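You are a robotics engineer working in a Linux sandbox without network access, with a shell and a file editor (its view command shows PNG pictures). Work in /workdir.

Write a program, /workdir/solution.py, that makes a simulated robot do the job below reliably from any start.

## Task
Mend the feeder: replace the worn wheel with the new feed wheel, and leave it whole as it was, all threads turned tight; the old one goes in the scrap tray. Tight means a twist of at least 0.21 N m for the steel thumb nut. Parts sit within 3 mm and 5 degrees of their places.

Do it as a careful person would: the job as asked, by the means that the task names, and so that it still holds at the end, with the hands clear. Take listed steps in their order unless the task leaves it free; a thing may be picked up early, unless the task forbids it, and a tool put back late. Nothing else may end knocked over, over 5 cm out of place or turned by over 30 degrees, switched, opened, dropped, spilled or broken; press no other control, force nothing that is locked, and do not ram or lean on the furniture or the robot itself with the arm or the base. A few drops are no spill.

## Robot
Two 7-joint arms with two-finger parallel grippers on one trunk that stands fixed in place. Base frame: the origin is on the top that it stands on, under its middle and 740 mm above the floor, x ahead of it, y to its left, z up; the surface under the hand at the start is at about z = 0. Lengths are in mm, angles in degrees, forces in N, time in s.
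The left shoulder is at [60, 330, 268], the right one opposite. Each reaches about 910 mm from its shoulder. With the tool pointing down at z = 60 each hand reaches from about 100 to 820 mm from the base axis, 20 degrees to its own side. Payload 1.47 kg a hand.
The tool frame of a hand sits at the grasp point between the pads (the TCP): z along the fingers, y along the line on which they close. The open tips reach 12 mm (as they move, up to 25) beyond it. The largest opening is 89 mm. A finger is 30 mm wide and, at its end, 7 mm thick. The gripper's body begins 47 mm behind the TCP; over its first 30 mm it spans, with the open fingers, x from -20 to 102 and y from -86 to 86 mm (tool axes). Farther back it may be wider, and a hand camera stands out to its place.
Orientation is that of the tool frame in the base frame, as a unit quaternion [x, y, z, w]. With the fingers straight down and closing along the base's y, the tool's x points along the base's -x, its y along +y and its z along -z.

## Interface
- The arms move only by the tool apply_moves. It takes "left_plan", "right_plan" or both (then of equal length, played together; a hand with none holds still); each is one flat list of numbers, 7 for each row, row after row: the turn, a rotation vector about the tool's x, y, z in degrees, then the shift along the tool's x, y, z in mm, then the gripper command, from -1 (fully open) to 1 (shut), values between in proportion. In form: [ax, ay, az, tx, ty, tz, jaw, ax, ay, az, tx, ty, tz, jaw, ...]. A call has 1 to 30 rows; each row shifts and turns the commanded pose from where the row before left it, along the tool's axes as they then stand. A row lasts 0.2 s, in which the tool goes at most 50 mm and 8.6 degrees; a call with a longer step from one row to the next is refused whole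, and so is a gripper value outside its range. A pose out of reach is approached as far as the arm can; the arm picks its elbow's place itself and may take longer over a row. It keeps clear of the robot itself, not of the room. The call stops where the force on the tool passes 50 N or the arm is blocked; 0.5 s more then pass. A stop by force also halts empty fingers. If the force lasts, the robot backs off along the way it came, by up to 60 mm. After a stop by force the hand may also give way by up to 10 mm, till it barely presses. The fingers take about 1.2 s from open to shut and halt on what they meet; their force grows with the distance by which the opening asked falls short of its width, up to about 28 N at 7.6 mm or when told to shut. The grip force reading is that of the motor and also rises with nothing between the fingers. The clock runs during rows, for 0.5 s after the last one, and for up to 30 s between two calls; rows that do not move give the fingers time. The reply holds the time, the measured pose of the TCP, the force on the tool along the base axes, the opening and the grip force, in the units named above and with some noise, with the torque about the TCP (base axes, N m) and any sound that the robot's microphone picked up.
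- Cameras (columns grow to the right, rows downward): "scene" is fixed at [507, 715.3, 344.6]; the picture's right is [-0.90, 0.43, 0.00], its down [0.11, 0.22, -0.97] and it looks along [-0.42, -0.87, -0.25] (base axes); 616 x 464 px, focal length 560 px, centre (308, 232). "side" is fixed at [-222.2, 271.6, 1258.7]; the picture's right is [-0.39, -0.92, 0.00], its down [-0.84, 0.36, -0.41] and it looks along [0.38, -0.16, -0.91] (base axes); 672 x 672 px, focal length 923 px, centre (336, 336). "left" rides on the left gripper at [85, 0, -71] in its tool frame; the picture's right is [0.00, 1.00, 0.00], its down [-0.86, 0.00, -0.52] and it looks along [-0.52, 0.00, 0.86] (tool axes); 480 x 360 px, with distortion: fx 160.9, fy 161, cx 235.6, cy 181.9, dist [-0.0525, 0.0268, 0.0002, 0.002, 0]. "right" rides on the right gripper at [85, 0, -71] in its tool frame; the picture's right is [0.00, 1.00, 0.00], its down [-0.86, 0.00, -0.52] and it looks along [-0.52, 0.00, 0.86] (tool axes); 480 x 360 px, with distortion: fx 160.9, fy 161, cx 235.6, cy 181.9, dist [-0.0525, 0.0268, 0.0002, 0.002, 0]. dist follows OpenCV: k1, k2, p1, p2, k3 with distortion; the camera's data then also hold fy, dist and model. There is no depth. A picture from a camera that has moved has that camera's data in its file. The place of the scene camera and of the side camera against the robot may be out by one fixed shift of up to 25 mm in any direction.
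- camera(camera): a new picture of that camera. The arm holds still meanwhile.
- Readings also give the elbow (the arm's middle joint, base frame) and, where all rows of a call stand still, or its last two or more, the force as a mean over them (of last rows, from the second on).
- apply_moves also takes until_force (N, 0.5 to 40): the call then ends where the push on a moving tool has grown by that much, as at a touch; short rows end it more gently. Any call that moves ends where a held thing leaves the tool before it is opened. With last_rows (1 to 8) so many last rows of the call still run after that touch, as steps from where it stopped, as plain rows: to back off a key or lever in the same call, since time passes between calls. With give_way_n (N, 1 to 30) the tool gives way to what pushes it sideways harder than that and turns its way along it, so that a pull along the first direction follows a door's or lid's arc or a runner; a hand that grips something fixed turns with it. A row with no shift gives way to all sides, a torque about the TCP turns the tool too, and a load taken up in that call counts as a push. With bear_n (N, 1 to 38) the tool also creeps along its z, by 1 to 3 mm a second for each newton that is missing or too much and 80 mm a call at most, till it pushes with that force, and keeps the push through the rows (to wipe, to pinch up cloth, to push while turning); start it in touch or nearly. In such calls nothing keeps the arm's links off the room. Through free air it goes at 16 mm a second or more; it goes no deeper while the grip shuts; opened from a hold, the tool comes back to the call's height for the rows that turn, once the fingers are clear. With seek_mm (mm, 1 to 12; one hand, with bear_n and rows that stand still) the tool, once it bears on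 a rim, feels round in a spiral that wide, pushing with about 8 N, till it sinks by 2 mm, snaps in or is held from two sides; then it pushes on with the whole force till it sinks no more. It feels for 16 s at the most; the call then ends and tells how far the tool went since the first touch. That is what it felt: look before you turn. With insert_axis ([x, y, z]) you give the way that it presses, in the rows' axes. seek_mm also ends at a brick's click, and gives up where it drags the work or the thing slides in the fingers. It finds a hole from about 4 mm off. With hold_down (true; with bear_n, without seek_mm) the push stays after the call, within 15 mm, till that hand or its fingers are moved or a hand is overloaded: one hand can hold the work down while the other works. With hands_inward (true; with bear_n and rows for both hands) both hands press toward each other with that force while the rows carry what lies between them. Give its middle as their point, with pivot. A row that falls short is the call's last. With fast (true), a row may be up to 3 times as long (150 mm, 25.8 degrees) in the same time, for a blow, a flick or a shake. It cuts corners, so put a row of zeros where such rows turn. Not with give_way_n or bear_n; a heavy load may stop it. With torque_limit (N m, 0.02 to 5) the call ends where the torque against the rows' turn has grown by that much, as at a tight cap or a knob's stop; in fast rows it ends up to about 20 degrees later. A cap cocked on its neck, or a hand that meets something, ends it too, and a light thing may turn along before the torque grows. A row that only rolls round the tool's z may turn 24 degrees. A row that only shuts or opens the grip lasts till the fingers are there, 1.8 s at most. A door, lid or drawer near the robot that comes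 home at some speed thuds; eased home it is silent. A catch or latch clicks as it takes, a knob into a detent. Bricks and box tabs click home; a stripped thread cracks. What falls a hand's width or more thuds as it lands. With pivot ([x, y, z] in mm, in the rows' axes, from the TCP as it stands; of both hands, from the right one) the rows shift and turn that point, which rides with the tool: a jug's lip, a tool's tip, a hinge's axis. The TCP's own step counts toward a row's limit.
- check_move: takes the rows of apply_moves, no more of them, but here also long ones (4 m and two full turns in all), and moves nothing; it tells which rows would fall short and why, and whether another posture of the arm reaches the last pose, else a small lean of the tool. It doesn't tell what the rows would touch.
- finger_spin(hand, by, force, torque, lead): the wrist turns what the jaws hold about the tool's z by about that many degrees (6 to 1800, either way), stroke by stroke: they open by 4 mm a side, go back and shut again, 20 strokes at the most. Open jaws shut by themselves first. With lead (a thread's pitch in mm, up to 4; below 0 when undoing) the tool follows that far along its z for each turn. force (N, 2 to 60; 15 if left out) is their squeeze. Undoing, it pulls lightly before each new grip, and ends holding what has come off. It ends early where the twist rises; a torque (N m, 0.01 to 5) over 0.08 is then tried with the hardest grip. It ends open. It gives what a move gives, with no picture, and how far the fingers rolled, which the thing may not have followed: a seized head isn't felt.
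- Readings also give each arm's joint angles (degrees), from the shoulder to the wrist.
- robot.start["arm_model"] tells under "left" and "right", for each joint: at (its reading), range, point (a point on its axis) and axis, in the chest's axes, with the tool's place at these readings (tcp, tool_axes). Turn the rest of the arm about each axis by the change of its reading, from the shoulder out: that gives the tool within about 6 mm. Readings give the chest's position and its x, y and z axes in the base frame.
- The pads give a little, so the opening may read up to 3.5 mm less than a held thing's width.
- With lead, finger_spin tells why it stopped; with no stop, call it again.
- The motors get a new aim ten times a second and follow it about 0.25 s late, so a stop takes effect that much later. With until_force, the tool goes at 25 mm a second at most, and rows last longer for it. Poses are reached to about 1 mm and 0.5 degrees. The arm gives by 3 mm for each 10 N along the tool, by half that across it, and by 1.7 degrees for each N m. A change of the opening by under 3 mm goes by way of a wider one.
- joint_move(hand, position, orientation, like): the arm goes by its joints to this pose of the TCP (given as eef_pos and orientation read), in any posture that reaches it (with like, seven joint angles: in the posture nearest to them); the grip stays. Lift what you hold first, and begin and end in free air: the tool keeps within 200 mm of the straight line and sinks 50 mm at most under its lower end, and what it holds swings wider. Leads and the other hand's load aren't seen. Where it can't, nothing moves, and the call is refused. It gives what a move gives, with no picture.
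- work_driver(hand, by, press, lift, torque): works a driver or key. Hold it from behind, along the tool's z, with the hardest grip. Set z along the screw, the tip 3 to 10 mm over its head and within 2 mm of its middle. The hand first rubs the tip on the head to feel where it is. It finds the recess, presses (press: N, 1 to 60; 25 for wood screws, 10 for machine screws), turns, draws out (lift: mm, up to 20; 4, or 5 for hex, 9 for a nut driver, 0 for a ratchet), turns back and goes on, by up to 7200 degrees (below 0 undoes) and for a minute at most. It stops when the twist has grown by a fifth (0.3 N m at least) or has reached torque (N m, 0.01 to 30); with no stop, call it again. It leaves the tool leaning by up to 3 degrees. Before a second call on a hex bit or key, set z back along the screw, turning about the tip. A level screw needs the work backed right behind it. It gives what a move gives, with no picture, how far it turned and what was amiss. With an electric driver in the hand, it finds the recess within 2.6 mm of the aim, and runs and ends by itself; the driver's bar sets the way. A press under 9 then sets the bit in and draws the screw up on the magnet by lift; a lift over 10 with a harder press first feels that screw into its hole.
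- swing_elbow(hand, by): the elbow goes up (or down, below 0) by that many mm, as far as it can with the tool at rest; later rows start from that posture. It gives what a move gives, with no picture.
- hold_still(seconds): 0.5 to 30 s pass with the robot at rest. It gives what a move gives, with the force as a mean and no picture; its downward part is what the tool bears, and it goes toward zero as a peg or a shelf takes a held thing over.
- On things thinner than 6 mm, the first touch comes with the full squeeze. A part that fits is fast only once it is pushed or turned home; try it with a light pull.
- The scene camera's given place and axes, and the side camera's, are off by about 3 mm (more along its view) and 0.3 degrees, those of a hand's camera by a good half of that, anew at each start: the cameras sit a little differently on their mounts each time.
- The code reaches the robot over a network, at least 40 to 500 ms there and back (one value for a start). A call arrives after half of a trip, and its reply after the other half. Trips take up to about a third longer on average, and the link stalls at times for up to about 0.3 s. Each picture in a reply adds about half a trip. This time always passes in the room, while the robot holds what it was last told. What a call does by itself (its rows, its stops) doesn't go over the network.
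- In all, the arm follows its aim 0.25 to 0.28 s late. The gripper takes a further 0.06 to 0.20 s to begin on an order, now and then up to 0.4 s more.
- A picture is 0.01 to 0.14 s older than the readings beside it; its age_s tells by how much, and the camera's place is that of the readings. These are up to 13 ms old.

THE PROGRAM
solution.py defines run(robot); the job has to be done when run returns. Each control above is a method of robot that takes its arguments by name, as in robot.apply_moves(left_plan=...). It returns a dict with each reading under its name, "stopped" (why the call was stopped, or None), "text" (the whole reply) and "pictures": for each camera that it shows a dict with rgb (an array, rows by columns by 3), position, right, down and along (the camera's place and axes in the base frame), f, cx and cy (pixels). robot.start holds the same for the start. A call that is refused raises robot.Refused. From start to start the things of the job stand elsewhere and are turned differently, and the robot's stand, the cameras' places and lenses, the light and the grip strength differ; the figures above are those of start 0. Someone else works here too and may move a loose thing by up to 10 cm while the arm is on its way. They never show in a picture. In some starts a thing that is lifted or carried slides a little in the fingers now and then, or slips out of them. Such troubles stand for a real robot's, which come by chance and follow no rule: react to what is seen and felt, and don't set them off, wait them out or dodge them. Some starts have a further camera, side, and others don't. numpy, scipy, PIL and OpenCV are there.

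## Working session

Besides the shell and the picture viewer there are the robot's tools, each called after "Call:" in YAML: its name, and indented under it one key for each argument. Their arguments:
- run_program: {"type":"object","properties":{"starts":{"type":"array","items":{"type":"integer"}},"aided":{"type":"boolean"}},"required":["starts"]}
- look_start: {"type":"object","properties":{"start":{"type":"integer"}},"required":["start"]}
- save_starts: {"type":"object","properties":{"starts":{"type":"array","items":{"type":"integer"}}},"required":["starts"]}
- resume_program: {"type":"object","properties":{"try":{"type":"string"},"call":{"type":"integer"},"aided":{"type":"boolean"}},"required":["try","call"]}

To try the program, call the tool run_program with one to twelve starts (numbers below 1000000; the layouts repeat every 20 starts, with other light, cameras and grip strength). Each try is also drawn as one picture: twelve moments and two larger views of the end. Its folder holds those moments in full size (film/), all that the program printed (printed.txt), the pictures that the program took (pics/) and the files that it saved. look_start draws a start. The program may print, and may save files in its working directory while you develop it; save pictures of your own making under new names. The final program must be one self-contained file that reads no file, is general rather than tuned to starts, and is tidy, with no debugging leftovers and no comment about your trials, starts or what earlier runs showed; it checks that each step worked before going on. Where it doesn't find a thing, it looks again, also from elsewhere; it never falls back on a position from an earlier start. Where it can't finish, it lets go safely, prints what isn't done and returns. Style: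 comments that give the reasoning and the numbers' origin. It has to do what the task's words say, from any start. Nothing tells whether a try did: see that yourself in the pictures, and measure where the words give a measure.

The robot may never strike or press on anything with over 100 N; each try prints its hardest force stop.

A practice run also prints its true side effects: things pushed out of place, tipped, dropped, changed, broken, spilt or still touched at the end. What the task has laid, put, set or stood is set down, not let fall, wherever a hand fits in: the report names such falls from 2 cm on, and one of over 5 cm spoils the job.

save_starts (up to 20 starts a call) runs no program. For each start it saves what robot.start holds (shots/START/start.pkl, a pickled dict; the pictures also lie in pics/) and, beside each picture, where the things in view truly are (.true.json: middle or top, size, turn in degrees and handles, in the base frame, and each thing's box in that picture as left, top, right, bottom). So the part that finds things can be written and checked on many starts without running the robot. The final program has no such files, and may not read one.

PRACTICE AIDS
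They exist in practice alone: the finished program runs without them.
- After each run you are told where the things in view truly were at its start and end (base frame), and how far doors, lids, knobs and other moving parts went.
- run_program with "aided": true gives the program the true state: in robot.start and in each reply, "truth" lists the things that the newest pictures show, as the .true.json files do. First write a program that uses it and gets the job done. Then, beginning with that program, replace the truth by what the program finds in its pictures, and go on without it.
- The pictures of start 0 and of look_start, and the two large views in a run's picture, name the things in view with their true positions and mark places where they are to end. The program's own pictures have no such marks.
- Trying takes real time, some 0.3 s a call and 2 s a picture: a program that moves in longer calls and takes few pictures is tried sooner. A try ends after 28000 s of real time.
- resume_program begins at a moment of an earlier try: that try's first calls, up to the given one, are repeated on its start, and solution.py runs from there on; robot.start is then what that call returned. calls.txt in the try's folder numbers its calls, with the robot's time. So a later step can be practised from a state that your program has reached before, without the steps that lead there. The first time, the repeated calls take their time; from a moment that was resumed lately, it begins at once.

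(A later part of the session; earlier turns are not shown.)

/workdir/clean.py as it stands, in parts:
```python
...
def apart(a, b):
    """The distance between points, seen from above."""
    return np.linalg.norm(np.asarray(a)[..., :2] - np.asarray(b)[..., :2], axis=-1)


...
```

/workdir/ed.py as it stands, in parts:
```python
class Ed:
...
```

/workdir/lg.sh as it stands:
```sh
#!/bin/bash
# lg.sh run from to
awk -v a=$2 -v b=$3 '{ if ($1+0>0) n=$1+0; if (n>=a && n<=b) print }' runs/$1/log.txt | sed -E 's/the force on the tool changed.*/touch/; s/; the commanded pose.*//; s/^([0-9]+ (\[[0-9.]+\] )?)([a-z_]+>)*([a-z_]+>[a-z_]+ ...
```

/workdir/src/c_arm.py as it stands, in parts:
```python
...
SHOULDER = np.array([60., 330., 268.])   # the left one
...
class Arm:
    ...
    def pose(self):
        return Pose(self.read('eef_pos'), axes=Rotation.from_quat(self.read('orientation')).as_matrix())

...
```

Call:
run_program:
  starts: [8,11,0,14,4,16]
  aided: true

```text
start 8: the program ran to its end; ended at 1991 s after 907 calls; force stops 0; side effects: none; picture: runs/048_start8/film.png
truly, at the start (base frame, mm): feeder cover middle [343.0, 80.0, 98.0], turned -90.0 degrees; feed wheel middle [183.0, 1.0, 9.0], turned -23.0 degrees; pinch roller middle [373.0, 80.0, 57.0], turned -90.0 degrees; steel thumb nut middle [312.0, 152.0, 97.0], turned -90.0 degrees; steel thumb nut middle [312.0, 8.0, 97.0], turned -90.0 degrees; worn wheel middle [320.0, 80.0, 57.0], turned -90.0 degrees; scrap tray top [178.0, -112.0, 4.0], turned 179.0 degrees; leaflet middle [595.0, 55.0, 133.0], turned -83.0 degrees; scrap tray middle [178.0, -112.0, 14.0], turned 179.0 degrees
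truly, at the end (base frame, mm): feeder cover middle [343.0, 80.0, 98.0], turned -90.0 degrees; feed wheel middle [183.0, 1.0, 9.0], turned -23.0 degrees; pinch roller middle [373.0, 80.0, 57.0], turned -90.0 degrees; steel thumb nut middle [312.0, 152.0, 97.0], turned -90.0 degrees; steel thumb nut middle [93.0, 370.0, 8.0], turned 51.0 degrees; worn wheel middle [320.0, 80.0, 57.0], turned -90.0 degrees; scrap tray top [178.0, -112.0, 4.0], turned 179.0 degrees; leaflet middle [595.0, 55.0, 133.0], turned -83.0 degrees; scrap tray middle [178.0, -112.0, 14.0], turned 179.0 degrees
[152 #92] Trouble: dropped on purpose.
[352 #188] Trouble: the first thumb nut is nowhere to be seen.
[548 #278] Trouble: the first thumb nut is nowhere to be seen.
[718 #362] Trouble: the first thumb nut is nowhere to be seen.
[926 #455] Trouble: the first thumb nut is nowhere to be seen.
[1123 #539] Trouble: the first thumb nut is nowhere to be seen.
[1344 #632] Trouble: the first thumb nut is nowhere to be seen.
[1561 #725] Trouble: the first thumb nut is nowhere to be seen.
[1774 #819] Trouble: the first thumb nut is nowhere to be seen.
[1974 #904] Trouble: the first thumb nut is nowhere to be seen.
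[1991 #907] Not done: take off the first thumb nut; take off the second thumb nut; take off the cover; take off the collar.

start 11: the program ran to its end; ended at 1038 s after 607 calls; force stops 0; side effects: none; picture: runs/048_start11/film.png
truly, at the start (base frame, mm): feeder cover middle [343.0, 80.0, 98.0], turned -90.0 degrees; feed wheel middle [116.0, -38.0, 9.0], turned 42.0 degrees; pinch roller middle [373.0, 80.0, 57.0], turned -90.0 degrees; steel thumb nut middle [312.0, 152.0, 97.0], turned -90.0 degrees; steel thumb nut middle [312.0, 8.0, 97.0], turned -90.0 degrees; worn wheel middle [320.0, 80.0, 57.0], turned -90.0 degrees; scrap tray top [325.0, -136.0, 4.0], turned 166.0 degrees; leaflet middle [596.0, -81.0, 133.0], turned -97.0 degrees; scrap tray middle [325.0, -136.0, 14.0], turned 166.0 degrees
truly, at the end (base frame, mm): feeder cover middle [343.0, 80.0, 97.0], turned -90.0 degrees; feed wheel middle [116.0, -38.0, 9.0], turned 42.0 degrees; pinch roller middle [373.0, 80.0, 57.0], turned -90.0 degrees; steel thumb nut middle [78.0, 265.0, 11.0], turned 29.0 degrees; steel thumb nut middle [453.0, 307.0, 8.0], turned -71.0 degrees; worn wheel middle [320.0, 80.0, 57.0], turned -90.0 degrees; scrap tray top [325.0, -136.0, 4.0], turned 166.0 degrees; scrap tray middle [325.0, -136.0, 14.0], turned 166.0 degrees; leaflet middle [596.0, -81.0, 133.0], turned -97.0 degrees
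[177 #96] Trouble: dropped on purpose.
[244 #126] Trouble: the left arm did not get to [144. 394.  28.]: it fell short.
[602 #305] Trouble: dropped on purpose.
[672 #336] Trouble: the left arm did not get to [ 79. 250.  28.]: it fell short.
[691 #374] Trouble: the fingers have no room at the second thumb nut.
[762 #402] Trouble: the left arm did not get to [ 79. 252.  28.]: it fell short.
[782 #444] Trouble: the fingers have no room at the second thumb nut.
[850 #471] Trouble: the left arm did not get to [ 79. 251.  28.]: it fell short.
[869 #507] Trouble: the fingers have no room at the second thumb nut.
[936 #535] Trouble: the left arm did not get to [ 79. 250.  28.]: it fell short.
[955 #571] Trouble: the fingers have no room at the second thumb nut.
[1022 #601] Trouble: the left arm did not get to [ 80. 250.  28.]: it fell short.
[1038 #607] Not done: take off the second thumb nut; take off the cover; take off the collar.

start 0: the program ran to its end; ended at 671 s after 381 calls; force stops 0; side effects: none; picture: runs/048_start0/film.png
truly, at the start (base frame, mm): feeder cover middle [193.0, 130.0, 98.0], turned -90.0 degrees; feed wheel middle [303.0, 8.0, 9.0], turned -126.0 degrees; pinch roller middle [223.0, 130.0, 57.0], turned -90.0 degrees; brass collar middle [223.0, 130.0, 75.0], turned -90.0 degrees; steel thumb nut middle [162.0, 202.0, 97.0], turned -90.0 degrees; steel thumb nut middle [162.0, 58.0, 97.0], turned -90.0 degrees; worn wheel middle [170.0, 130.0, 57.0], turned -90.0 degrees; scrap tray top [258.0, -168.0, 4.0], turned -69.0 degrees; leaflet middle [493.0, 121.0, 133.0], turned -86.0 degrees; scrap tray middle [258.0, -168.0, 14.0], turned -69.0 degrees
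truly, at the end (base frame, mm): feeder cover middle [277.0, 366.0, 14.0], turned 9.0 degrees; feed wheel middle [303.0, 8.0, 9.0], turned -126.0 degrees; pinch roller middle [223.0, 130.0, 57.0], turned -90.0 degrees; brass collar middle [139.0, -159.0, 9.0], turned -132.0 degrees; brass collar middle [223.0, 130.0, 75.0], turned -90.0 degrees; steel thumb nut middle [318.0, 635.0, 8.0], turned 27.0 degrees; steel thumb nut middle [215.0, -41.0, 8.0], turned -89.0 degrees; worn wheel middle [170.0, 130.0, 57.0], turned -90.0 degrees; scrap tray top [258.0, -168.0, 4.0], turned -69.0 degrees; scrap tray middle [258.0, -168.0, 14.0], turned -69.0 degrees
[142 #78] Trouble: the part slipped in the fingers.
[359 #202] Trouble: dropped on purpose.
[595 #337] Trouble: dropped on purpose.
[671 #381] The feeder is mended.

start 14: the program ran to its end; ended at 549 s after 277 calls; force stops 0; side effects: none; picture: runs/048_start14/film.png
truly, at the start (base frame, mm): feeder cover middle [293.0, 230.0, 98.0], turned -90.0 degrees; feed wheel middle [395.0, 3.0, 9.0], turned -62.0 degrees; steel thumb nut middle [262.0, 302.0, 97.0], turned -90.0 degrees; steel thumb nut middle [262.0, 158.0, 97.0], turned -90.0 degrees; worn wheel middle [270.0, 230.0, 57.0], turned -90.0 degrees; scrap tray top [250.0, -53.0, 4.0], turned -97.0 degrees; leaflet middle [531.0, 273.0, 133.0], turned -88.0 degrees; scrap tray middle [250.0, -53.0, 14.0], turned -97.0 degrees
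truly, at the end (base frame, mm): feeder cover middle [293.0, 230.0, 98.0], turned -90.0 degrees; feed wheel middle [395.0, 3.0, 9.0], turned -62.0 degrees; brass collar middle [270.0, 230.0, 75.0], turned -90.0 degrees; steel thumb nut middle [262.0, 302.0, 97.0], turned -90.0 degrees; steel thumb nut middle [100.0, 377.0, 8.0], turned -21.0 degrees; worn wheel middle [270.0, 230.0, 57.0], turned -90.0 degrees; scrap tray top [250.0, -53.0, 4.0], turned -97.0 degrees; scrap tray middle [250.0, -53.0, 14.0], turned -97.0 degrees; leaflet middle [531.0, 273.0, 133.0], turned -88.0 degrees
[176 #100] Trouble: dropped on purpose.
[228 #122] Trouble: the fingers have no room at the first thumb nut.
[271 #141] Trouble: the fingers have no room at the first thumb nut.
[311 #160] Trouble: the fingers have no room at the first thumb nut.
[351 #179] Trouble: the fingers have no room at the first thumb nut.
[388 #198] Trouble: the fingers have no room at the first thumb nut.
[425 #217] Trouble: the fingers have no room at the first thumb nut.
[463 #236] Trouble: the fingers have no room at the first thumb nut.
[502 #255] Trouble: the fingers have no room at the first thumb nut.
[544 #274] Trouble: the fingers have no room at the first thumb nut.
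[549 #277] Not done: take off the first thumb nut; take off the second thumb nut; take off the cover; take off the collar.

start 4: the program ran to its end; ended at 518 s after 267 calls; force stops 0; side effects: none; picture: runs/048_start4/film.png
truly, at the start (base frame, mm): feeder cover middle [293.0, 130.0, 98.0], turned -90.0 degrees; feed wheel middle [134.0, 77.0, 9.0], turned 125.0 degrees; pinch roller middle [323.0, 130.0, 57.0], turned -90.0 degrees; brass collar middle [270.0, 130.0, 75.0], turned -90.0 degrees; steel thumb nut middle [262.0, 202.0, 97.0], turned -90.0 degrees; steel thumb nut middle [262.0, 58.0, 97.0], turned -90.0 degrees; worn wheel middle [270.0, 130.0, 57.0], turned -90.0 degrees; scrap tray top [271.0, -101.0, 4.0], turned -82.0 degrees; leaflet middle [525.0, 117.0, 133.0], turned -107.0 degrees; scrap tray middle [271.0, -101.0, 14.0], turned -82.0 degrees
truly, at the end (base frame, mm): feeder cover middle [293.0, 130.0, 98.0], turned -90.0 degrees; feed wheel middle [134.0, 77.0, 9.0], turned 125.0 degrees; pinch roller middle [323.0, 130.0, 57.0], turned -90.0 degrees; brass collar middle [270.0, 130.0, 75.0], turned -90.0 degrees; steel thumb nut middle [262.0, 202.0, 97.0], turned -90.0 degrees; steel thumb nut middle [89.0, 278.0, 8.0], turned 97.0 degrees; worn wheel middle [270.0, 130.0, 57.0], turned -90.0 degrees; scrap tray top [271.0, -101.0, 4.0], turned -82.0 degrees; leaflet middle [525.0, 117.0, 133.0], turned -107.0 degrees; scrap tray middle [271.0, -101.0, 14.0], turned -82.0 degrees
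[149 #81] Trouble: dropped on purpose.
[200 #104] Trouble: the fingers have no room at the first thumb nut.
[243 #124] Trouble: the fingers have no room at the first thumb nut.
[285 #144] Trouble: the fingers have no room at the first thumb nut.
[324 #164] Trouble: the fingers have no room at the first thumb nut.
[361 #184] Trouble: the fingers have no room at the first thumb nut.
[397 #204] Trouble: the fingers have no room at the first thumb nut.
[436 #224] Trouble: the fingers have no room at the first thumb nut.
[475 #244] Trouble: the fingers have no room at the first thumb nut.
[514 #264] Trouble: the fingers have no room at the first thumb nut.
[518 #267] Not done: take off the first thumb nut; take off the second thumb nut; take off the cover; take off the collar.

start 16: the program ran to its end; ended at 506 s after 497 calls; force stops 0; side effects: none; picture: runs/048_start16/film.png
truly, at the start (base frame, mm): feeder cover middle [343.0, 180.0, 98.0], turned -90.0 degrees; feed wheel middle [190.0, 53.0, 9.0], turned 98.0 degrees; pinch roller middle [373.0, 180.0, 57.0], turned -90.0 degrees; steel thumb nut middle [312.0, 252.0, 97.0], turned -90.0 degrees; steel thumb nut middle [312.0, 108.0, 97.0], turned -90.0 degrees; worn wheel middle [320.0, 180.0, 57.0], turned -90.0 degrees; scrap tray top [296.0, -136.0, 4.0], turned -95.0 degrees; leaflet middle [583.0, 133.0, 133.0], turned -91.0 degrees; scrap tray middle [296.0, -136.0, 14.0], turned -95.0 degrees
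truly, at the end (base frame, mm): feeder cover middle [343.0, 180.0, 98.0], turned -90.0 degrees; feed wheel middle [190.0, 53.0, 9.0], turned 98.0 degrees; pinch roller middle [373.0, 180.0, 57.0], turned -90.0 degrees; steel thumb nut middle [312.0, 252.0, 97.0], turned -90.0 degrees; steel thumb nut middle [121.0, 296.0, 13.0], turned -148.0 degrees; worn wheel middle [320.0, 180.0, 57.0], turned -90.0 degrees; scrap tray top [296.0, -136.0, 4.0], turned -95.0 degrees; leaflet middle [583.0, 133.0, 133.0], turned -91.0 degrees; scrap tray middle [296.0, -136.0, 14.0], turned -95.0 degrees
[159 #90] Trouble: dropped on purpose.
[217 #121] Trouble: the left arm did not get to [131. 288.  27.]: it fell short.
[234 #159] Trouble: the fingers have no room at the first thumb nut.
[273 #207] Trouble: the fingers have no room at the first thumb nut.
[311 #257] Trouble: the fingers have no room at the first thumb nut.
[346 #308] Trouble: the fingers have no room at the first thumb nut.
[386 #347] Trouble: the fingers have no room at the first thumb nut.
[422 #397] Trouble: the fingers have no room at the first thumb nut.
[460 #444] Trouble: the fingers have no room at the first thumb nut.
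[497 #494] Trouble: the fingers have no room at the first thumb nut.
[506 #497] Not done: take off the first thumb nut; take off the second thumb nut; take off the cover; take off the collar.
```

```bash
cd /workdir; cp good_v5.py solution.py; for s in 8 11 0 14 4 16; do echo == $s; grep -E "^## (DROP|NODROP|LOCATE|Trouble)" runs/048_start$s/log.txt | head -8 | cut -c1-120; done
```

```text
== 8
## DROP first thumb nut 82 93
## Trouble: dropped on purpose.
## LOCATE first thumb nut [-94.59 378.47  13.02] 50 103 0.22
## LOCATE first thumb nut [-186.5   326.47   13.02] 50 88 0.32
## LOCATE first thumb nut [-164.49  189.8    12.8 ] 90 -118 0.23
## LOCATE first thumb nut [-191.48  330.49   13.02] 50 89 0.28
## LOCATE first thumb nut [-122.83   18.64   13.02] 50 -77 0.2
## LOCATE first thumb nut [ 92.51 373.96  20.8 ] 90 48 0.26
== 11
## DROP first thumb nut 60 89
## Trouble: dropped on purpose.
## LOCATE first thumb nut [133.04 389.99   5.  ] 180 36 0.69
## Trouble: the left arm did not get to [144. 394.  28.]: it fell short.
## LOCATE first thumb nut [455.5  309.05  12.8 ] 90 177 0.62
## LOCATE first thumb nut [455.41 306.25  13.02] 50 179 0.69
## LOCATE first thumb nut [452.95 307.1   11.  ] 0 0 0.67
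## DROP second thumb nut -72 91
== 0
## Trouble: the part slipped in the fingers.
## LOCATE first thumb nut [238.83  69.    99.  ] 0 0 0.67
## LOCATE first thumb nut [238.65  69.57  99.  ] 0 0 0.69
## LOCATE first thumb nut [216.   -40.47  11.  ] 0 0 0.78
## DROP second thumb nut -82 83
## Trouble: dropped on purpose.
## LOCATE second thumb nut [ 68.27 244.34  12.8 ] 90 -175 0.54
## LOCATE second thumb nut [323.18 629.34  12.8 ] 90 132 0.65
== 14
## DROP first thumb nut 53 90
## Trouble: dropped on purpose.
## LOCATE first thumb nut [ 99.5  377.56  10.02] 177 6 0.57
## Trouble: the fingers have no room at the first thumb nut.
## LOCATE first thumb nut [ 99.24 377.56   9.67] 170 -85 0.58
## Trouble: the fingers have no room at the first thumb nut.
## LOCATE first thumb nut [ 99.47 377.4    9.49] 178 34 0.54
## Trouble: the fingers have no room at the first thumb nut.
== 4
## DROP first thumb nut -57 88
## Trouble: dropped on purpose.
## LOCATE first thumb nut [ 89.27 278.59  10.83] 170 41 0.63
## Trouble: the fingers have no room at the first thumb nut.
## LOCATE first thumb nut [ 89.18 279.14  10.52] 172 36 0.58
## Trouble: the fingers have no room at the first thumb nut.
## LOCATE first thumb nut [ 89.3  279.05  10.62] 172 49 0.59
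## Trouble: the fingers have no room at the first thumb nut.
== 16
## DROP first thumb nut -38 94
## Trouble: dropped on purpose.
## LOCATE first thumb nut [118.96 298.42  12.8 ] 90 111 0.54
## Trouble: the left arm did not get to [131. 288.  27.]: it fell short.
## Trouble: the fingers have no room at the first thumb nut.
## LOCATE first thumb nut [119.18 298.85  12.8 ] 90 113 0.59
## Trouble: the fingers have no room at the first thumb nut.
## LOCATE first thumb nut [119.26 299.41  12.8 ] 90 116 0.61
```

```bash
cd /workdir; cat > e54.py <<'E'
from ed import Ed
with Ed('c_arm.py') as e:
    e("return hand.lean > 20 and abs(", "return hand.lean > 40 and abs(")
with Ed('d_job.py') as e:
    e("""                # Elsewhere than at the column, a wrist so near its end is the last resort.
                cost += 30 * (turned != (apart(pose.place, SHOULDER) < 130))
""", """                cost += 20 * turned   # a wrist so near its end is the last resort
""")
E
python3 e54.py; ./mk.sh; diff src_v5/c_arm.py src/c_arm.py; diff src_v5/d_job.py src/d_job.py; ./lg.sh 048_start11 112 150 240 | grep -vE "PIC|views_round"
```

```text
1673 solution.py
7c7,8
< SHOULDER_Z = 268.
---
> WRIST_END = 175.     # the roll at which its joint ends
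> SHOULDER = np.array([60., 330., 268.])   # the left one
19,20c20,22
< def hand_points(opening):
<     """Points on the skin of the hand, in the tool's frame: fingers, links, camera and wrist."""
---
> def hand_points(opening, wrist=130):
>     """Points on the skin of the hand, in the tool's frame: fingers, links, camera and wrist. The
>     wrist's housing stands out by 130 mm toward the elbow, which may be on any side."""
26c28,34
<     return np.vstack([points, body, *(at_height(ring(r, 72), z) for r, z in ((50, -77), (55, -160), (130, -246)))])
---
>     return np.vstack([points, body, *(at_height(ring(r, 72), z) for r, z in ((50, -77), (55, -160), (wrist, -246)))])
> 
> 
> def turned_round(hand):
>     """Whether the left hand points at its own column with the camera on top. Only like this does
>     it get at a part that has rolled against that column."""
>     return hand.lean > 40 and abs(wrap(hand.yaw - bearing(hand.place - SHOULDER))) > 155
31c39
<     except that fingers which point back toward the arm's column come in along themselves."""
---
>     except that fingers which point back toward the arm's column come in aslant, under its shoulder."""
32a41,42
>     if turned_round(hand):
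>         way = at_height((hand.place - SHOULDER) / apart(hand.place, SHOULDER), 1)
39c49
<         self.shoulder = np.array([60., 330. if side == 'left' else -330.])
---
>         self.shoulder = SHOULDER[:2] * (1, 1 if side == 'left' else -1)
67c77
<         return max(0., 280 - np.linalg.norm(hand((0, 0, -WRIST_BACK)) - (*self.shoulder, SHOULDER_Z)))
---
>         return max(0., 280 - np.linalg.norm(hand((0, 0, -WRIST_BACK)) - SHOULDER))
178,179c188,189
<         heights = table.swollen(table.leaflet, 10)
<         if not all(table.clear(pose(hand), heights) for pose in self.way(goal.putting((0, 0, 0), route[-1]), route, 40.)):
---
>         heights, poses = table.swollen(table.leaflet, 10), self.way(goal.putting((0, 0, 0), route[-1]), route, 40.)
>         if not all(table.clear(pose(hand), heights) for pose in poses):
198c208,210
<         rows = self.rows(self.way(above, self.route(above), 60., 20.) + [goal])
---
>         # In one long row the arm would find postures that it does not find on the true way down.
>         down = [over(goal, z) for z in goal.z + (TRAVEL_Z - goal.z) * np.array([.6, .35, .2, .1, 0])]
>         rows = self.rows(self.way(above, self.route(above), 70., 22.) + down)
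204c216,218
<         # and is drawn in, away from the wall. For that the wrist must not be at its end.
---
>         # and is drawn in, away from the wall. For that neither elbow nor wrist may be at its end.
>         if self.read('elbow')[2] < SHOULDER[2]:
>             self.reading = self.robot.swing_elbow(hand=self.side, by=150)
245c245,246
<         table, hand, ranked = self.table, hand_points(opening), []
---
>         table, ranked = self.table, []
>         hands = hand_points(opening), hand_points(opening, 55)   # turned round, the wrist's housing is on top
251,253c252,255
<             twist = abs(self.arm.twist(pose))
<             if twist < WRIST_SWING + 10:
<                 points = np.vstack([over(pose, pose.z + up)(hand) for up in (0, 20, 50)[:3 if pose.lean < -5 else 1]])
---
>             twist, turned = abs(self.arm.twist(pose)), bool(turned_round(pose))
>             if twist < (WRIST_END if turned else WRIST_SWING + 10):
>                 rises = (0, 20, 50, 80, 110) if turned or pose.lean < -5 else (0,)
>                 points = np.vstack([over(pose, pose.z + up)(hands[turned]) for up in rises])
256a259
>                 cost += 20 * turned   # a wrist so near its end is the last resort
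262,263c265,266
<         """Yaws all round for a grip. Close by its column the arm reaches only straight outward."""
<         return *(first + np.arange(0, 360, 15)), self.arm.outward(pose.place)
---
>         """Yaws all round for a grip. Close by its column the arm reaches only along a radius."""
>         return *(first + np.arange(0, 360, 15)), *(self.arm.outward(pose.place) + np.array([0, 172, -172]))
372c375,376
<             return self.rescue(part)
---
>             part.state = 'astray'   # it has to be moved to where there is room
>             return
384c388
<         part.state, options = 'astray', list(self.any_grips(part))
---
>         options = list(self.any_grips(part))
446c450
<                 self.unfold()
---
>                 self.unfold(np.clip(self.arm.outward(part.pose.place), -45, 90))
668,670c672,676
<     def unfold(self):
<         # With the elbow up and the wrist unwound, the left arm reaches the whole table.
<         self.arm.unfold(hand_pose((290, 100, 350), 0), (45, -30, 0, 130, 0, 80, 45))
---
>     def unfold(self, toward=-45.):
>         """Get the elbow up and the wrist unwound, with the arm pointing toward a bearing. From the
>         usual one it reaches the whole table, though on the far left its elbow sinks."""
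>         place = Pose(SHOULDER, toward)((325, 0, 82))
>         self.arm.unfold(hand_pose(place, 0), (-toward, -30, 0, 130, 0, 80, -toward))
## SEARCH 0.74 173 [((0.38), 0, 0), ((0.41), 50, -1), ((0.4), 90, -1), ((0.69), 180, 0)]
## LOCATE first thumb nut [133.04 389.99   5.  ] 180 36 0.69
116 [221.4] unfold>unfold [66.5, 514.2, 349.9] h197.9 tl [0.1 0.1] F [-0.1, -0.1, 0.0] w 88.9 J -45,-64,-19,138,-17,104,140  
117 [222.6] unfold>unfold [66.3, 559.6, 349.7] h197.9 tl [ 0.  -0.2] F [-0.4, -0.1, 0.1] w 88.9 J -44,-56,-24,134,-19,99,138  
118 [227.1] unfold>unfold [311.3, 536.2, 350.1] h0.1 tl [-0.1 -0. ] F [0.5, -0.3, -0.1] w 88.9 J -37,-30,-2,124,-1,85,-38  
120 [234.4] rescue>travel>move [257.7, 480.9, 349.4] h200.9 tl [-45.4 -17.4] F [-0.1, -0.4, 0.9] w 41.5 J -136,-57,76,104,4,129,114  
121 [236.5] rescue>travel>move [256.6, 481.3, 169.9] h201.2 tl [-45.3 -17.6] F [0.3, -0.1, 0.4] w 41.5 J -136,-68,91,120,23,113,122  
122 [238.5] reach_round>settle>move [164.1, 404.3, 49.4] h201.2 tl [-45.2 -17.5] F [-0.2, 0.5, -0.4] w 41.5 J -119,-72,103,145,41,100,124  
123 [239.5] reach_round>settle>move [160.8, 407.6, 50.1] h201.2 tl [-45.1 -17.5] F [-0.2, -0.5, -0.4] w 41.5 J -120,-72,103,146,41,99,124  
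124 [240.6] reach_round>settle>move [161.4, 408.4, 48.8] h201.2 tl [-45.5 -17.8] F [0.8, 0.4, 0.7] w 41.5 J -121,-72,104,145,41,100,124  
125 [241.6] reach_round>settle>move [161.1, 407.3, 49.7] h201.1 tl [-45.4 -17.5] F [0.5, 0.5, 0.1] w 41.5 J -120,-72,104,146,41,100,124  
126 [244.3] take>reach_round>feel [151.4, 400.1, 37.5] h201.2 tl [-45.5 -17.5] F [-0.5, -0.6, 0.4] w 41.5 J -119,-72,106,147,43,98,124  {"row 9 (row 9: the arm would meet the robot's body; short by 3.0 mm and 0.0 degrees)"}
## Trouble: the left arm did not get to [144. 394.  28.]: it fell short.
127 [251.2] recover>feel [234.4, 464.6, 141.1] h201.1 tl [-45.4 -17.5] F [-0.2, 0.1, 0.4] w 41.5 J -132,-69,93,127,26,110,122  
128 [253.7] recover>feel [257.5, 480.8, 170.4] h201.1 tl [-45.5 -17.4] F [0.0, 0.6, -0.7] w 41.5 J -136,-68,91,120,23,113,122  
129 [255.7] recover>unfold>unfold [257.0, 480.1, 350.4] h200.9 tl [-45.4 -17.2] F [1.3, 0.6, -0.4] w 41.5 J -136,-57,75,104,4,129,114  
130 [256.8] recover>unfold>unfold [257.1, 480.1, 350.4] h201.1 tl [-45.5 -17.4] F [-0.4, 0.5, 0.7] w 41.5 J -136,-57,75,104,4,129,114  
131 [261.3] recover>unfold>unfold [289.6, 100.1, 349.9] h0.1 tl [ 0.3 -0.1] F [-0.1, 0.1, -0.7] w 41.5 J 43,-30,2,125,1,85,44  
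132 [262.3] unfold>unfold [289.6, 100.4, 348.8] h0.2 tl [ 0.3 -0.1] F [0.6, -0.8, 0.3] w 41.5 J 43,-30,2,125,1,85,44  
133 [263.4] unfold>unfold [285.8, 103.9, 350.3] h0.2 tl [ 0.3 -0.1] F [-0.7, 0.1, 0.4] w 41.5 J 43,-31,2,125,1,85,44  
134 [266.2] unfold>unfold [310.5, 536.4, 350.3] h0.1 tl [ 0.  -0.1] F [0.2, -0.5, -0.1] w 41.5 J -37,-30,-2,124,-1,85,-38  
136 [271.9] rescue>travel>move [247.8, 492.1, 349.5] h231.2 tl [-30.3 -37.9] F [0.4, 0.0, 0.1] w 41.5 J -8,3,-40,103,6,133,-176  
137 [273.8] rescue>travel>move [247.2, 493.9, 171.7] h231.1 tl [-30.7 -37.9] F [-0.1, 0.0, 0.4] w 41.5 J -49,12,3,121,4,105,-175  
138 [275.7] reach_round>settle>move [157.8, 415.5, 49.4] h231.1 tl [-30.5 -37.8] F [-0.4, -0.6, -0.2] w 41.5 J -64,13,16,149,1,77,-176  
139 [276.7] reach_round>settle>move [157.2, 413.5, 49.6] h231.1 tl [-30.5 -37.7] F [0.2, 0.0, -0.3] w 41.5 J -64,12,17,150,1,76,-176  
140 [279.6] take>reach_round>feel [140.7, 398.0, 26.0] h231.2 tl [-30.3 -37.7] F [-0.4, 0.2, -0.1] w 41.5 J -64,15,16,153,-0,70,-175  
141 [280.6] reach_round>settle>move [141.5, 400.0, 29.6] h231.2 tl [-30.4 -38. ] F [-0.7, 0.1, -0.2] w 41.5 J -64,14,16,153,-0,71,-176  
142 [281.7] reach_round>settle>move [140.7, 400.1, 28.0] h231.2 tl [-30.6 -38. ] F [0.7, 0.0, -0.5] w 41.5 J -64,15,16,153,-0,71,-175  
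143 [283.4] take>close_on>jaws [141.3, 400.3, 28.0] h231.1 tl [-30.7 -38. ] F [-0.8, 0.3, 0.0] w 27.9 J -64,15,16,152,-0,71,-175  
144 [290.2] rescue>take>feel [204.3, 454.5, 111.6] h231.2 tl [-30.6 -37.9] F [0.2, 0.7, -1.1] w 27.9 J -63,11,17,136,2,92,-175  
145 [293.6] rescue>take>feel [232.1, 478.3, 146.3] h231.1 tl [-30.7 -38. ] F [0.1, -0.5, -0.2] w 27.9 J -62,12,17,127,3,100,-174  
147 [295.6] _park2>park>carry_over>carry_to>travel>rise>move [250.9, 492.4, 170.9] h231.1 tl [-30.7 -38. ] F [-0.1, 0.7, -0.3] w 27.9 J -61,13,17,120,3,105,-173  
148 [301.1] _park2>park>carry_over>carry_to>travel>move [554.5, 297.3, 169.4] h-3.9 tl [-28.5   2.3] F [-0.5, -0.7, -0.9] w 27.9 J -138,-50,120,77,31,105,-22  
149 [303.0] _park2>park>set_down>move [498.0, 302.7, 62.9] h-3.8 tl [-28.7   1.7] F [0.0, 0.5, 0.1] w 27.9 J -129,-50,120,101,35,87,-26  
150 [307.5] _park2>park>set_down>feel [477.2, 305.2, 29.3] h-3.7 tl [-28.6   1.8] F [0.1, -1.0, 0.6] w 27.9 J -127,-51,121,106,37,82,-28 STOP row 19 (left hand): touch
```

Call:
run_program:
  starts: [312,313,314,315,316,317,318,319,320,321,322,323]
  aided: true

```text
start 312: the program ran to its end; ended at 951 s after 532 calls; force stops 0; side effects: none; picture: runs/049_start312/film.png
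truly, at the start (base frame, mm): feeder cover middle [243.0, 180.0, 98.0], turned -90.0 degrees; feed wheel middle [236.0, -18.0, 9.0], turned 19.0 degrees; pinch roller middle [273.0, 180.0, 57.0], turned -90.0 degrees; steel thumb nut middle [212.0, 252.0, 97.0], turned -90.0 degrees; steel thumb nut middle [212.0, 108.0, 97.0], turned -90.0 degrees; worn wheel middle [220.0, 180.0, 57.0], turned -90.0 degrees; scrap tray top [253.0, -194.0, 4.0], turned -68.0 degrees; leaflet middle [562.0, 158.0, 133.0], turned -89.0 degrees
truly, at the end (base frame, mm): feeder cover middle [243.0, 181.0, 98.0], turned -90.0 degrees; feed wheel middle [220.0, 180.0, 57.0], turned 89.0 degrees; pinch roller middle [273.0, 180.0, 57.0], turned -90.0 degrees; steel thumb nut middle [212.0, 252.0, 97.0], turned -20.0 degrees; steel thumb nut middle [212.0, 108.0, 97.0], turned 25.0 degrees; worn wheel middle [250.0, -196.0, 13.0], turned 132.0 degrees; scrap tray top [253.0, -194.0, 4.0], turned -68.0 degrees; leaflet middle [562.0, 158.0, 133.0], turned -89.0 degrees
[502 #269] Trouble: the fingers did not close on the cover.
[951 #532] The feeder is mended.

start 313: the program ran to its end; ended at 1017 s after 574 calls; force stops 0; side effects: none; picture: runs/049_start313/film.png
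truly, at the start (base frame, mm): feeder cover middle [193.0, 130.0, 98.0], turned -90.0 degrees; feed wheel middle [58.0, 237.0, 9.0], turned -20.0 degrees; pinch roller middle [223.0, 130.0, 57.0], turned -90.0 degrees; steel thumb nut middle [162.0, 202.0, 97.0], turned -90.0 degrees; steel thumb nut middle [162.0, 58.0, 97.0], turned -90.0 degrees; worn wheel middle [170.0, 130.0, 57.0], turned -90.0 degrees; scrap tray top [110.0, -185.0, 4.0], turned -55.0 degrees; leaflet middle [425.0, 129.0, 133.0], turned -94.0 degrees
truly, at the end (base frame, mm): feeder cover middle [193.0, 129.0, 97.0], turned -90.0 degrees; feed wheel middle [170.0, 130.0, 57.0], turned 28.0 degrees; pinch roller middle [223.0, 130.0, 57.0], turned -90.0 degrees; steel thumb nut middle [162.0, 202.0, 97.0], turned -42.0 degrees; steel thumb nut middle [162.0, 58.0, 97.0], turned 28.0 degrees; worn wheel middle [110.0, -186.0, 13.0], turned 96.0 degrees; scrap tray top [110.0, -186.0, 4.0], turned -55.0 degrees; leaflet middle [425.0, 129.0, 133.0], turned -94.0 degrees; scrap tray middle [110.0, -186.0, 14.0], turned -55.0 degrees
[387 #191] Trouble: the part slipped in the fingers.
[1016 #574] The feeder is mended.

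start 314: the program ran to its end; ended at 899 s after 542 calls; force stops 0; side effects: none; picture: runs/049_start314/film.png
truly, at the start (base frame, mm): feeder cover middle [293.0, 230.0, 98.0], turned -90.0 degrees; feed wheel middle [395.0, 3.0, 9.0], turned -62.0 degrees; steel thumb nut middle [262.0, 302.0, 97.0], turned -90.0 degrees; steel thumb nut middle [262.0, 158.0, 97.0], turned -90.0 degrees; worn wheel middle [270.0, 230.0, 57.0], turned -90.0 degrees; scrap tray top [250.0, -53.0, 4.0], turned -97.0 degrees; leaflet middle [531.0, 273.0, 133.0], turned -88.0 degrees; scrap tray middle [250.0, -53.0, 14.0], turned -97.0 degrees
truly, at the end (base frame, mm): feeder cover middle [294.0, 229.0, 97.0], turned -90.0 degrees; feed wheel middle [269.0, 230.0, 57.0], turned -30.0 degrees; pinch roller middle [323.0, 230.0, 57.0], turned -90.0 degrees; steel thumb nut middle [262.0, 302.0, 97.0], turned -149.0 degrees; steel thumb nut middle [262.0, 158.0, 97.0], turned 24.0 degrees; worn wheel middle [254.0, -49.0, 13.0], turned -125.0 degrees; scrap tray top [250.0, -53.0, 4.0], turned -97.0 degrees; leaflet middle [531.0, 273.0, 133.0], turned -88.0 degrees; scrap tray middle [250.0, -53.0, 14.0], turned -97.0 degrees
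[316 #170] Trouble: the part slipped in the fingers.
[362 #198] Trouble: the part slipped in the fingers.
[899 #542] The feeder is mended.

start 315: the program ran to its end; ended at 862 s after 536 calls; force stops 0; side effects: none; picture: runs/049_start315/film.png
truly, at the start (base frame, mm): feeder cover middle [293.0, 130.0, 98.0], turned -90.0 degrees; feed wheel middle [324.0, -79.0, 9.0], turned -161.0 degrees; pinch roller middle [323.0, 130.0, 57.0], turned -90.0 degrees; steel thumb nut middle [262.0, 202.0, 97.0], turned -90.0 degrees; steel thumb nut middle [262.0, 58.0, 97.0], turned -90.0 degrees; worn wheel middle [270.0, 130.0, 57.0], turned -90.0 degrees; scrap tray top [189.0, -177.0, 4.0], turned 35.0 degrees; leaflet middle [519.0, 61.0, 133.0], turned -105.0 degrees; scrap tray middle [189.0, -177.0, 14.0], turned 35.0 degrees
truly, at the end (base frame, mm): feeder cover middle [292.0, 129.0, 97.0], turned -90.0 degrees; feed wheel middle [270.0, 130.0, 57.0], turned -92.0 degrees; pinch roller middle [323.0, 130.0, 57.0], turned -90.0 degrees; steel thumb nut middle [262.0, 202.0, 97.0], turned 46.0 degrees; steel thumb nut middle [262.0, 58.0, 97.0], turned 29.0 degrees; worn wheel middle [187.0, -181.0, 13.0], turned -176.0 degrees; scrap tray top [186.0, -180.0, 4.0], turned 34.0 degrees; leaflet middle [519.0, 61.0, 133.0], turned -105.0 degrees; scrap tray middle [186.0, -180.0, 14.0], turned 34.0 degrees
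[138 #72] Trouble: the part slipped in the fingers.
[862 #536] The feeder is mended.

start 316: the program ran to its end; ended at 851 s after 573 calls; force stops 0; side effects: none; picture: runs/049_start316/film.png
truly, at the start (base frame, mm): feeder cover middle [343.0, 180.0, 98.0], turned -90.0 degrees; feed wheel middle [190.0, 53.0, 9.0], turned 98.0 degrees; pinch roller middle [373.0, 180.0, 57.0], turned -90.0 degrees; steel thumb nut middle [312.0, 252.0, 97.0], turned -90.0 degrees; steel thumb nut middle [312.0, 108.0, 97.0], turned -90.0 degrees; worn wheel middle [320.0, 180.0, 57.0], turned -90.0 degrees; scrap tray top [296.0, -136.0, 4.0], turned -95.0 degrees; scrap tray middle [296.0, -136.0, 14.0], turned -95.0 degrees; leaflet middle [583.0, 133.0, 133.0], turned -91.0 degrees
truly, at the end (base frame, mm): feeder cover middle [344.0, 181.0, 98.0], turned -90.0 degrees; feed wheel middle [320.0, 180.0, 57.0], turned 151.0 degrees; pinch roller middle [373.0, 180.0, 57.0], turned -90.0 degrees; steel thumb nut middle [312.0, 252.0, 97.0], turned 41.0 degrees; steel thumb nut middle [312.0, 108.0, 97.0], turned 57.0 degrees; worn wheel middle [299.0, -130.0, 13.0], turned -94.0 degrees; scrap tray top [296.0, -137.0, 4.0], turned -95.0 degrees; leaflet middle [583.0, 133.0, 133.0], turned -91.0 degrees; scrap tray middle [296.0, -137.0, 14.0], turned -95.0 degrees
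[150 #90] Trouble: the part slipped in the fingers.
[851 #573] The feeder is mended.

start 317: the program ran to its end; ended at 787 s after 477 calls; force stops 0; side effects: none; picture: runs/049_start317/film.png
truly, at the start (base frame, mm): feeder cover middle [343.0, 130.0, 98.0], turned -90.0 degrees; feed wheel middle [173.0, 125.0, 9.0], turned -156.0 degrees; pinch roller middle [373.0, 130.0, 57.0], turned -90.0 degrees; brass collar middle [320.0, 130.0, 75.0], turned -90.0 degrees; steel thumb nut middle [312.0, 202.0, 97.0], turned -90.0 degrees; steel thumb nut middle [312.0, 58.0, 97.0], turned -90.0 degrees; worn wheel middle [320.0, 130.0, 57.0], turned -90.0 degrees; scrap tray top [148.0, -72.0, 4.0], turned -163.0 degrees; leaflet middle [613.0, 191.0, 133.0], turned -98.0 degrees; scrap tray middle [148.0, -72.0, 14.0], turned -163.0 degrees
truly, at the end (base frame, mm): feeder cover middle [342.0, 130.0, 97.0], turned -90.0 degrees; feed wheel middle [320.0, 130.0, 57.0], turned -88.0 degrees; pinch roller middle [373.0, 130.0, 57.0], turned -90.0 degrees; brass collar middle [319.0, 130.0, 75.0], turned -90.0 degrees; steel thumb nut middle [312.0, 202.0, 97.0], turned 12.0 degrees; steel thumb nut middle [312.0, 58.0, 97.0], turned 48.0 degrees; worn wheel middle [147.0, -74.0, 13.0], turned -163.0 degrees; scrap tray top [148.0, -72.0, 4.0], turned -163.0 degrees; leaflet middle [613.0, 191.0, 133.0], turned -98.0 degrees; scrap tray middle [148.0, -72.0, 14.0], turned -163.0 degrees
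[787 #477] The feeder is mended.

start 318: the program ran to its end; ended at 761 s after 496 calls; force stops 0; side effects: none; picture: runs/049_start318/film.png
truly, at the start (base frame, mm): feeder cover middle [343.0, 180.0, 98.0], turned -90.0 degrees; feed wheel middle [326.0, 12.0, 9.0], turned 127.0 degrees; pinch roller middle [373.0, 180.0, 57.0], turned -90.0 degrees; brass collar middle [320.0, 180.0, 75.0], turned -90.0 degrees; steel thumb nut middle [312.0, 252.0, 97.0], turned -90.0 degrees; steel thumb nut middle [312.0, 108.0, 97.0], turned -90.0 degrees; worn wheel middle [320.0, 180.0, 57.0], turned -90.0 degrees; scrap tray top [218.0, -173.0, 4.0], turned -113.0 degrees; leaflet middle [576.0, 100.0, 133.0], turned -108.0 degrees; scrap tray middle [218.0, -173.0, 14.0], turned -113.0 degrees
truly, at the end (base frame, mm): feeder cover middle [343.0, 181.0, 98.0], turned -90.0 degrees; feed wheel middle [320.0, 180.0, 57.0], turned -150.0 degrees; pinch roller middle [373.0, 180.0, 57.0], turned -90.0 degrees; brass collar middle [319.0, 180.0, 75.0], turned -118.0 degrees; steel thumb nut middle [312.0, 252.0, 97.0], turned 155.0 degrees; steel thumb nut middle [312.0, 108.0, 97.0], turned 48.0 degrees; worn wheel middle [219.0, -174.0, 13.0], turned -113.0 degrees; scrap tray top [218.0, -173.0, 4.0], turned -113.0 degrees; leaflet middle [576.0, 100.0, 133.0], turned -108.0 degrees
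[760 #496] The feeder is mended.

start 319: the program ran to its end; ended at 725 s after 486 calls; force stops 0; side effects: none; picture: runs/049_start319/film.png
truly, at the start (base frame, mm): feeder cover middle [243.0, 180.0, 98.0], turned -90.0 degrees; feed wheel middle [162.0, -11.0, 9.0], turned 81.0 degrees; pinch roller middle [273.0, 180.0, 57.0], turned -90.0 degrees; steel thumb nut middle [212.0, 252.0, 97.0], turned -90.0 degrees; steel thumb nut middle [212.0, 108.0, 97.0], turned -90.0 degrees; worn wheel middle [220.0, 180.0, 57.0], turned -90.0 degrees; scrap tray top [263.0, -133.0, 4.0], turned -101.0 degrees; leaflet middle [493.0, 49.0, 133.0], turned -104.0 degrees; scrap tray middle [263.0, -133.0, 14.0], turned -101.0 degrees
truly, at the end (base frame, mm): feeder cover middle [242.0, 180.0, 97.0], turned -90.0 degrees; feed wheel middle [220.0, 180.0, 57.0], turned 89.0 degrees; pinch roller middle [273.0, 180.0, 57.0], turned -90.0 degrees; steel thumb nut middle [212.0, 252.0, 97.0], turned -62.0 degrees; steel thumb nut middle [212.0, 108.0, 97.0], turned 12.0 degrees; worn wheel middle [265.0, -127.0, 13.0], turned -101.0 degrees; scrap tray top [264.0, -133.0, 4.0], turned -101.0 degrees; leaflet middle [493.0, 49.0, 133.0], turned -104.0 degrees; scrap tray middle [264.0, -133.0, 14.0], turned -101.0 degrees
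[725 #486] The feeder is mended.

start 320: the program ran to its end; ended at 827 s after 512 calls; force stops 0; side effects: none; picture: runs/049_start320/film.png
truly, at the start (base frame, mm): feeder cover middle [193.0, 130.0, 98.0], turned -90.0 degrees; feed wheel middle [303.0, 8.0, 9.0], turned -126.0 degrees; pinch roller middle [223.0, 130.0, 57.0], turned -90.0 degrees; steel thumb nut middle [162.0, 202.0, 97.0], turned -90.0 degrees; steel thumb nut middle [162.0, 58.0, 97.0], turned -90.0 degrees; worn wheel middle [170.0, 130.0, 57.0], turned -90.0 degrees; scrap tray top [258.0, -168.0, 4.0], turned -69.0 degrees; leaflet middle [493.0, 121.0, 133.0], turned -86.0 degrees; scrap tray middle [258.0, -168.0, 14.0], turned -69.0 degrees
truly, at the end (base frame, mm): feeder cover middle [193.0, 129.0, 97.0], turned -90.0 degrees; feed wheel middle [170.0, 130.0, 57.0], turned -89.0 degrees; pinch roller middle [223.0, 130.0, 57.0], turned -90.0 degrees; brass collar middle [223.0, 130.0, 75.0], turned -90.0 degrees; steel thumb nut middle [162.0, 202.0, 97.0], turned 168.0 degrees; steel thumb nut middle [162.0, 58.0, 97.0], turned 63.0 degrees; worn wheel middle [265.0, -161.0, 13.0], turned -70.0 degrees; scrap tray top [259.0, -169.0, 4.0], turned -69.0 degrees; leaflet middle [493.0, 121.0, 133.0], turned -86.0 degrees; scrap tray middle [259.0, -169.0, 14.0], turned -69.0 degrees
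[827 #512] The feeder is mended.

start 321: the program ran to its end; ended at 764 s after 478 calls; force stops 1, the hardest at 50 N; side effects: none; picture: runs/049_start321/film.png
truly, at the start (base frame, mm): feeder cover middle [293.0, 180.0, 98.0], turned -90.0 degrees; feed wheel middle [161.0, 31.0, 9.0], turned -168.0 degrees; pinch roller middle [323.0, 180.0, 57.0], turned -90.0 degrees; steel thumb nut middle [262.0, 252.0, 97.0], turned -90.0 degrees; steel thumb nut middle [262.0, 108.0, 97.0], turned -90.0 degrees; worn wheel middle [270.0, 180.0, 57.0], turned -90.0 degrees; scrap tray top [401.0, -95.0, 4.0], turned -76.0 degrees; leaflet middle [539.0, 251.0, 133.0], turned -81.0 degrees; scrap tray middle [401.0, -95.0, 14.0], turned -76.0 degrees
truly, at the end (base frame, mm): feeder cover middle [294.0, 179.0, 97.0], turned -90.0 degrees; feed wheel middle [270.0, 180.0, 57.0], turned -149.0 degrees; pinch roller middle [323.0, 180.0, 57.0], turned -90.0 degrees; steel thumb nut middle [262.0, 252.0, 97.0], turned -57.0 degrees; steel thumb nut middle [262.0, 108.0, 97.0], turned 5.0 degrees; worn wheel middle [400.0, -90.0, 13.0], turned -76.0 degrees; scrap tray top [401.0, -95.0, 4.0], turned -76.0 degrees; leaflet middle [539.0, 251.0, 133.0], turned -81.0 degrees; scrap tray middle [401.0, -95.0, 14.0], turned -76.0 degrees
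[764 #478] The feeder is mended.

start 322: the program ran to its end; ended at 785 s after 474 calls; force stops 0; side effects: none; picture: runs/049_start322/film.png
truly, at the start (base frame, mm): feeder cover middle [193.0, 130.0, 98.0], turned -90.0 degrees; feed wheel middle [151.0, -26.0, 9.0], turned 170.0 degrees; pinch roller middle [223.0, 130.0, 57.0], turned -90.0 degrees; steel thumb nut middle [162.0, 202.0, 97.0], turned -90.0 degrees; steel thumb nut middle [162.0, 58.0, 97.0], turned -90.0 degrees; worn wheel middle [170.0, 130.0, 57.0], turned -90.0 degrees; scrap tray top [97.0, -155.0, 4.0], turned 8.0 degrees; leaflet middle [456.0, 86.0, 133.0], turned -74.0 degrees
truly, at the end (base frame, mm): feeder cover middle [194.0, 129.0, 98.0], turned -90.0 degrees; feed wheel middle [170.0, 130.0, 57.0], turned -151.0 degrees; pinch roller middle [223.0, 130.0, 57.0], turned -90.0 degrees; steel thumb nut middle [162.0, 202.0, 97.0], turned -179.0 degrees; steel thumb nut middle [162.0, 58.0, 97.0], turned 62.0 degrees; worn wheel middle [98.0, -154.0, 13.0], turned -172.0 degrees; scrap tray top [97.0, -155.0, 4.0], turned 8.0 degrees; leaflet middle [456.0, 86.0, 133.0], turned -74.0 degrees; scrap tray middle [97.0, -155.0, 14.0], turned 8.0 degrees
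[785 #474] The feeder is mended.

start 323: the program ran to its end; ended at 756 s after 490 calls; force stops 0; side effects: none; picture: runs/049_start323/film.png
truly, at the start (base frame, mm): feeder cover middle [143.0, 130.0, 98.0], turned -90.0 degrees; feed wheel middle [136.0, -68.0, 9.0], turned 161.0 degrees; steel thumb nut middle [112.0, 202.0, 97.0], turned -90.0 degrees; steel thumb nut middle [112.0, 58.0, 97.0], turned -90.0 degrees; worn wheel middle [120.0, 130.0, 57.0], turned -90.0 degrees; scrap tray top [178.0, -239.0, 4.0], turned -87.0 degrees; leaflet middle [432.0, 118.0, 133.0], turned -95.0 degrees; scrap tray middle [178.0, -239.0, 14.0], turned -87.0 degrees
truly, at the end (base frame, mm): feeder cover middle [142.0, 130.0, 98.0], turned -90.0 degrees; feed wheel middle [120.0, 130.0, 57.0], turned -150.0 degrees; pinch roller middle [173.0, 130.0, 57.0], turned -90.0 degrees; steel thumb nut middle [112.0, 202.0, 97.0], turned 31.0 degrees; steel thumb nut middle [112.0, 58.0, 97.0], turned -26.0 degrees; worn wheel middle [179.0, -240.0, 13.0], turned -123.0 degrees; scrap tray top [178.0, -239.0, 4.0], turned -87.0 degrees; leaflet middle [432.0, 118.0, 133.0], turned -95.0 degrees
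[756 #490] The feeder is mended.
```

```bash
cd /workdir; cp good_v5.py solution.py
```

```text
(no output)
```

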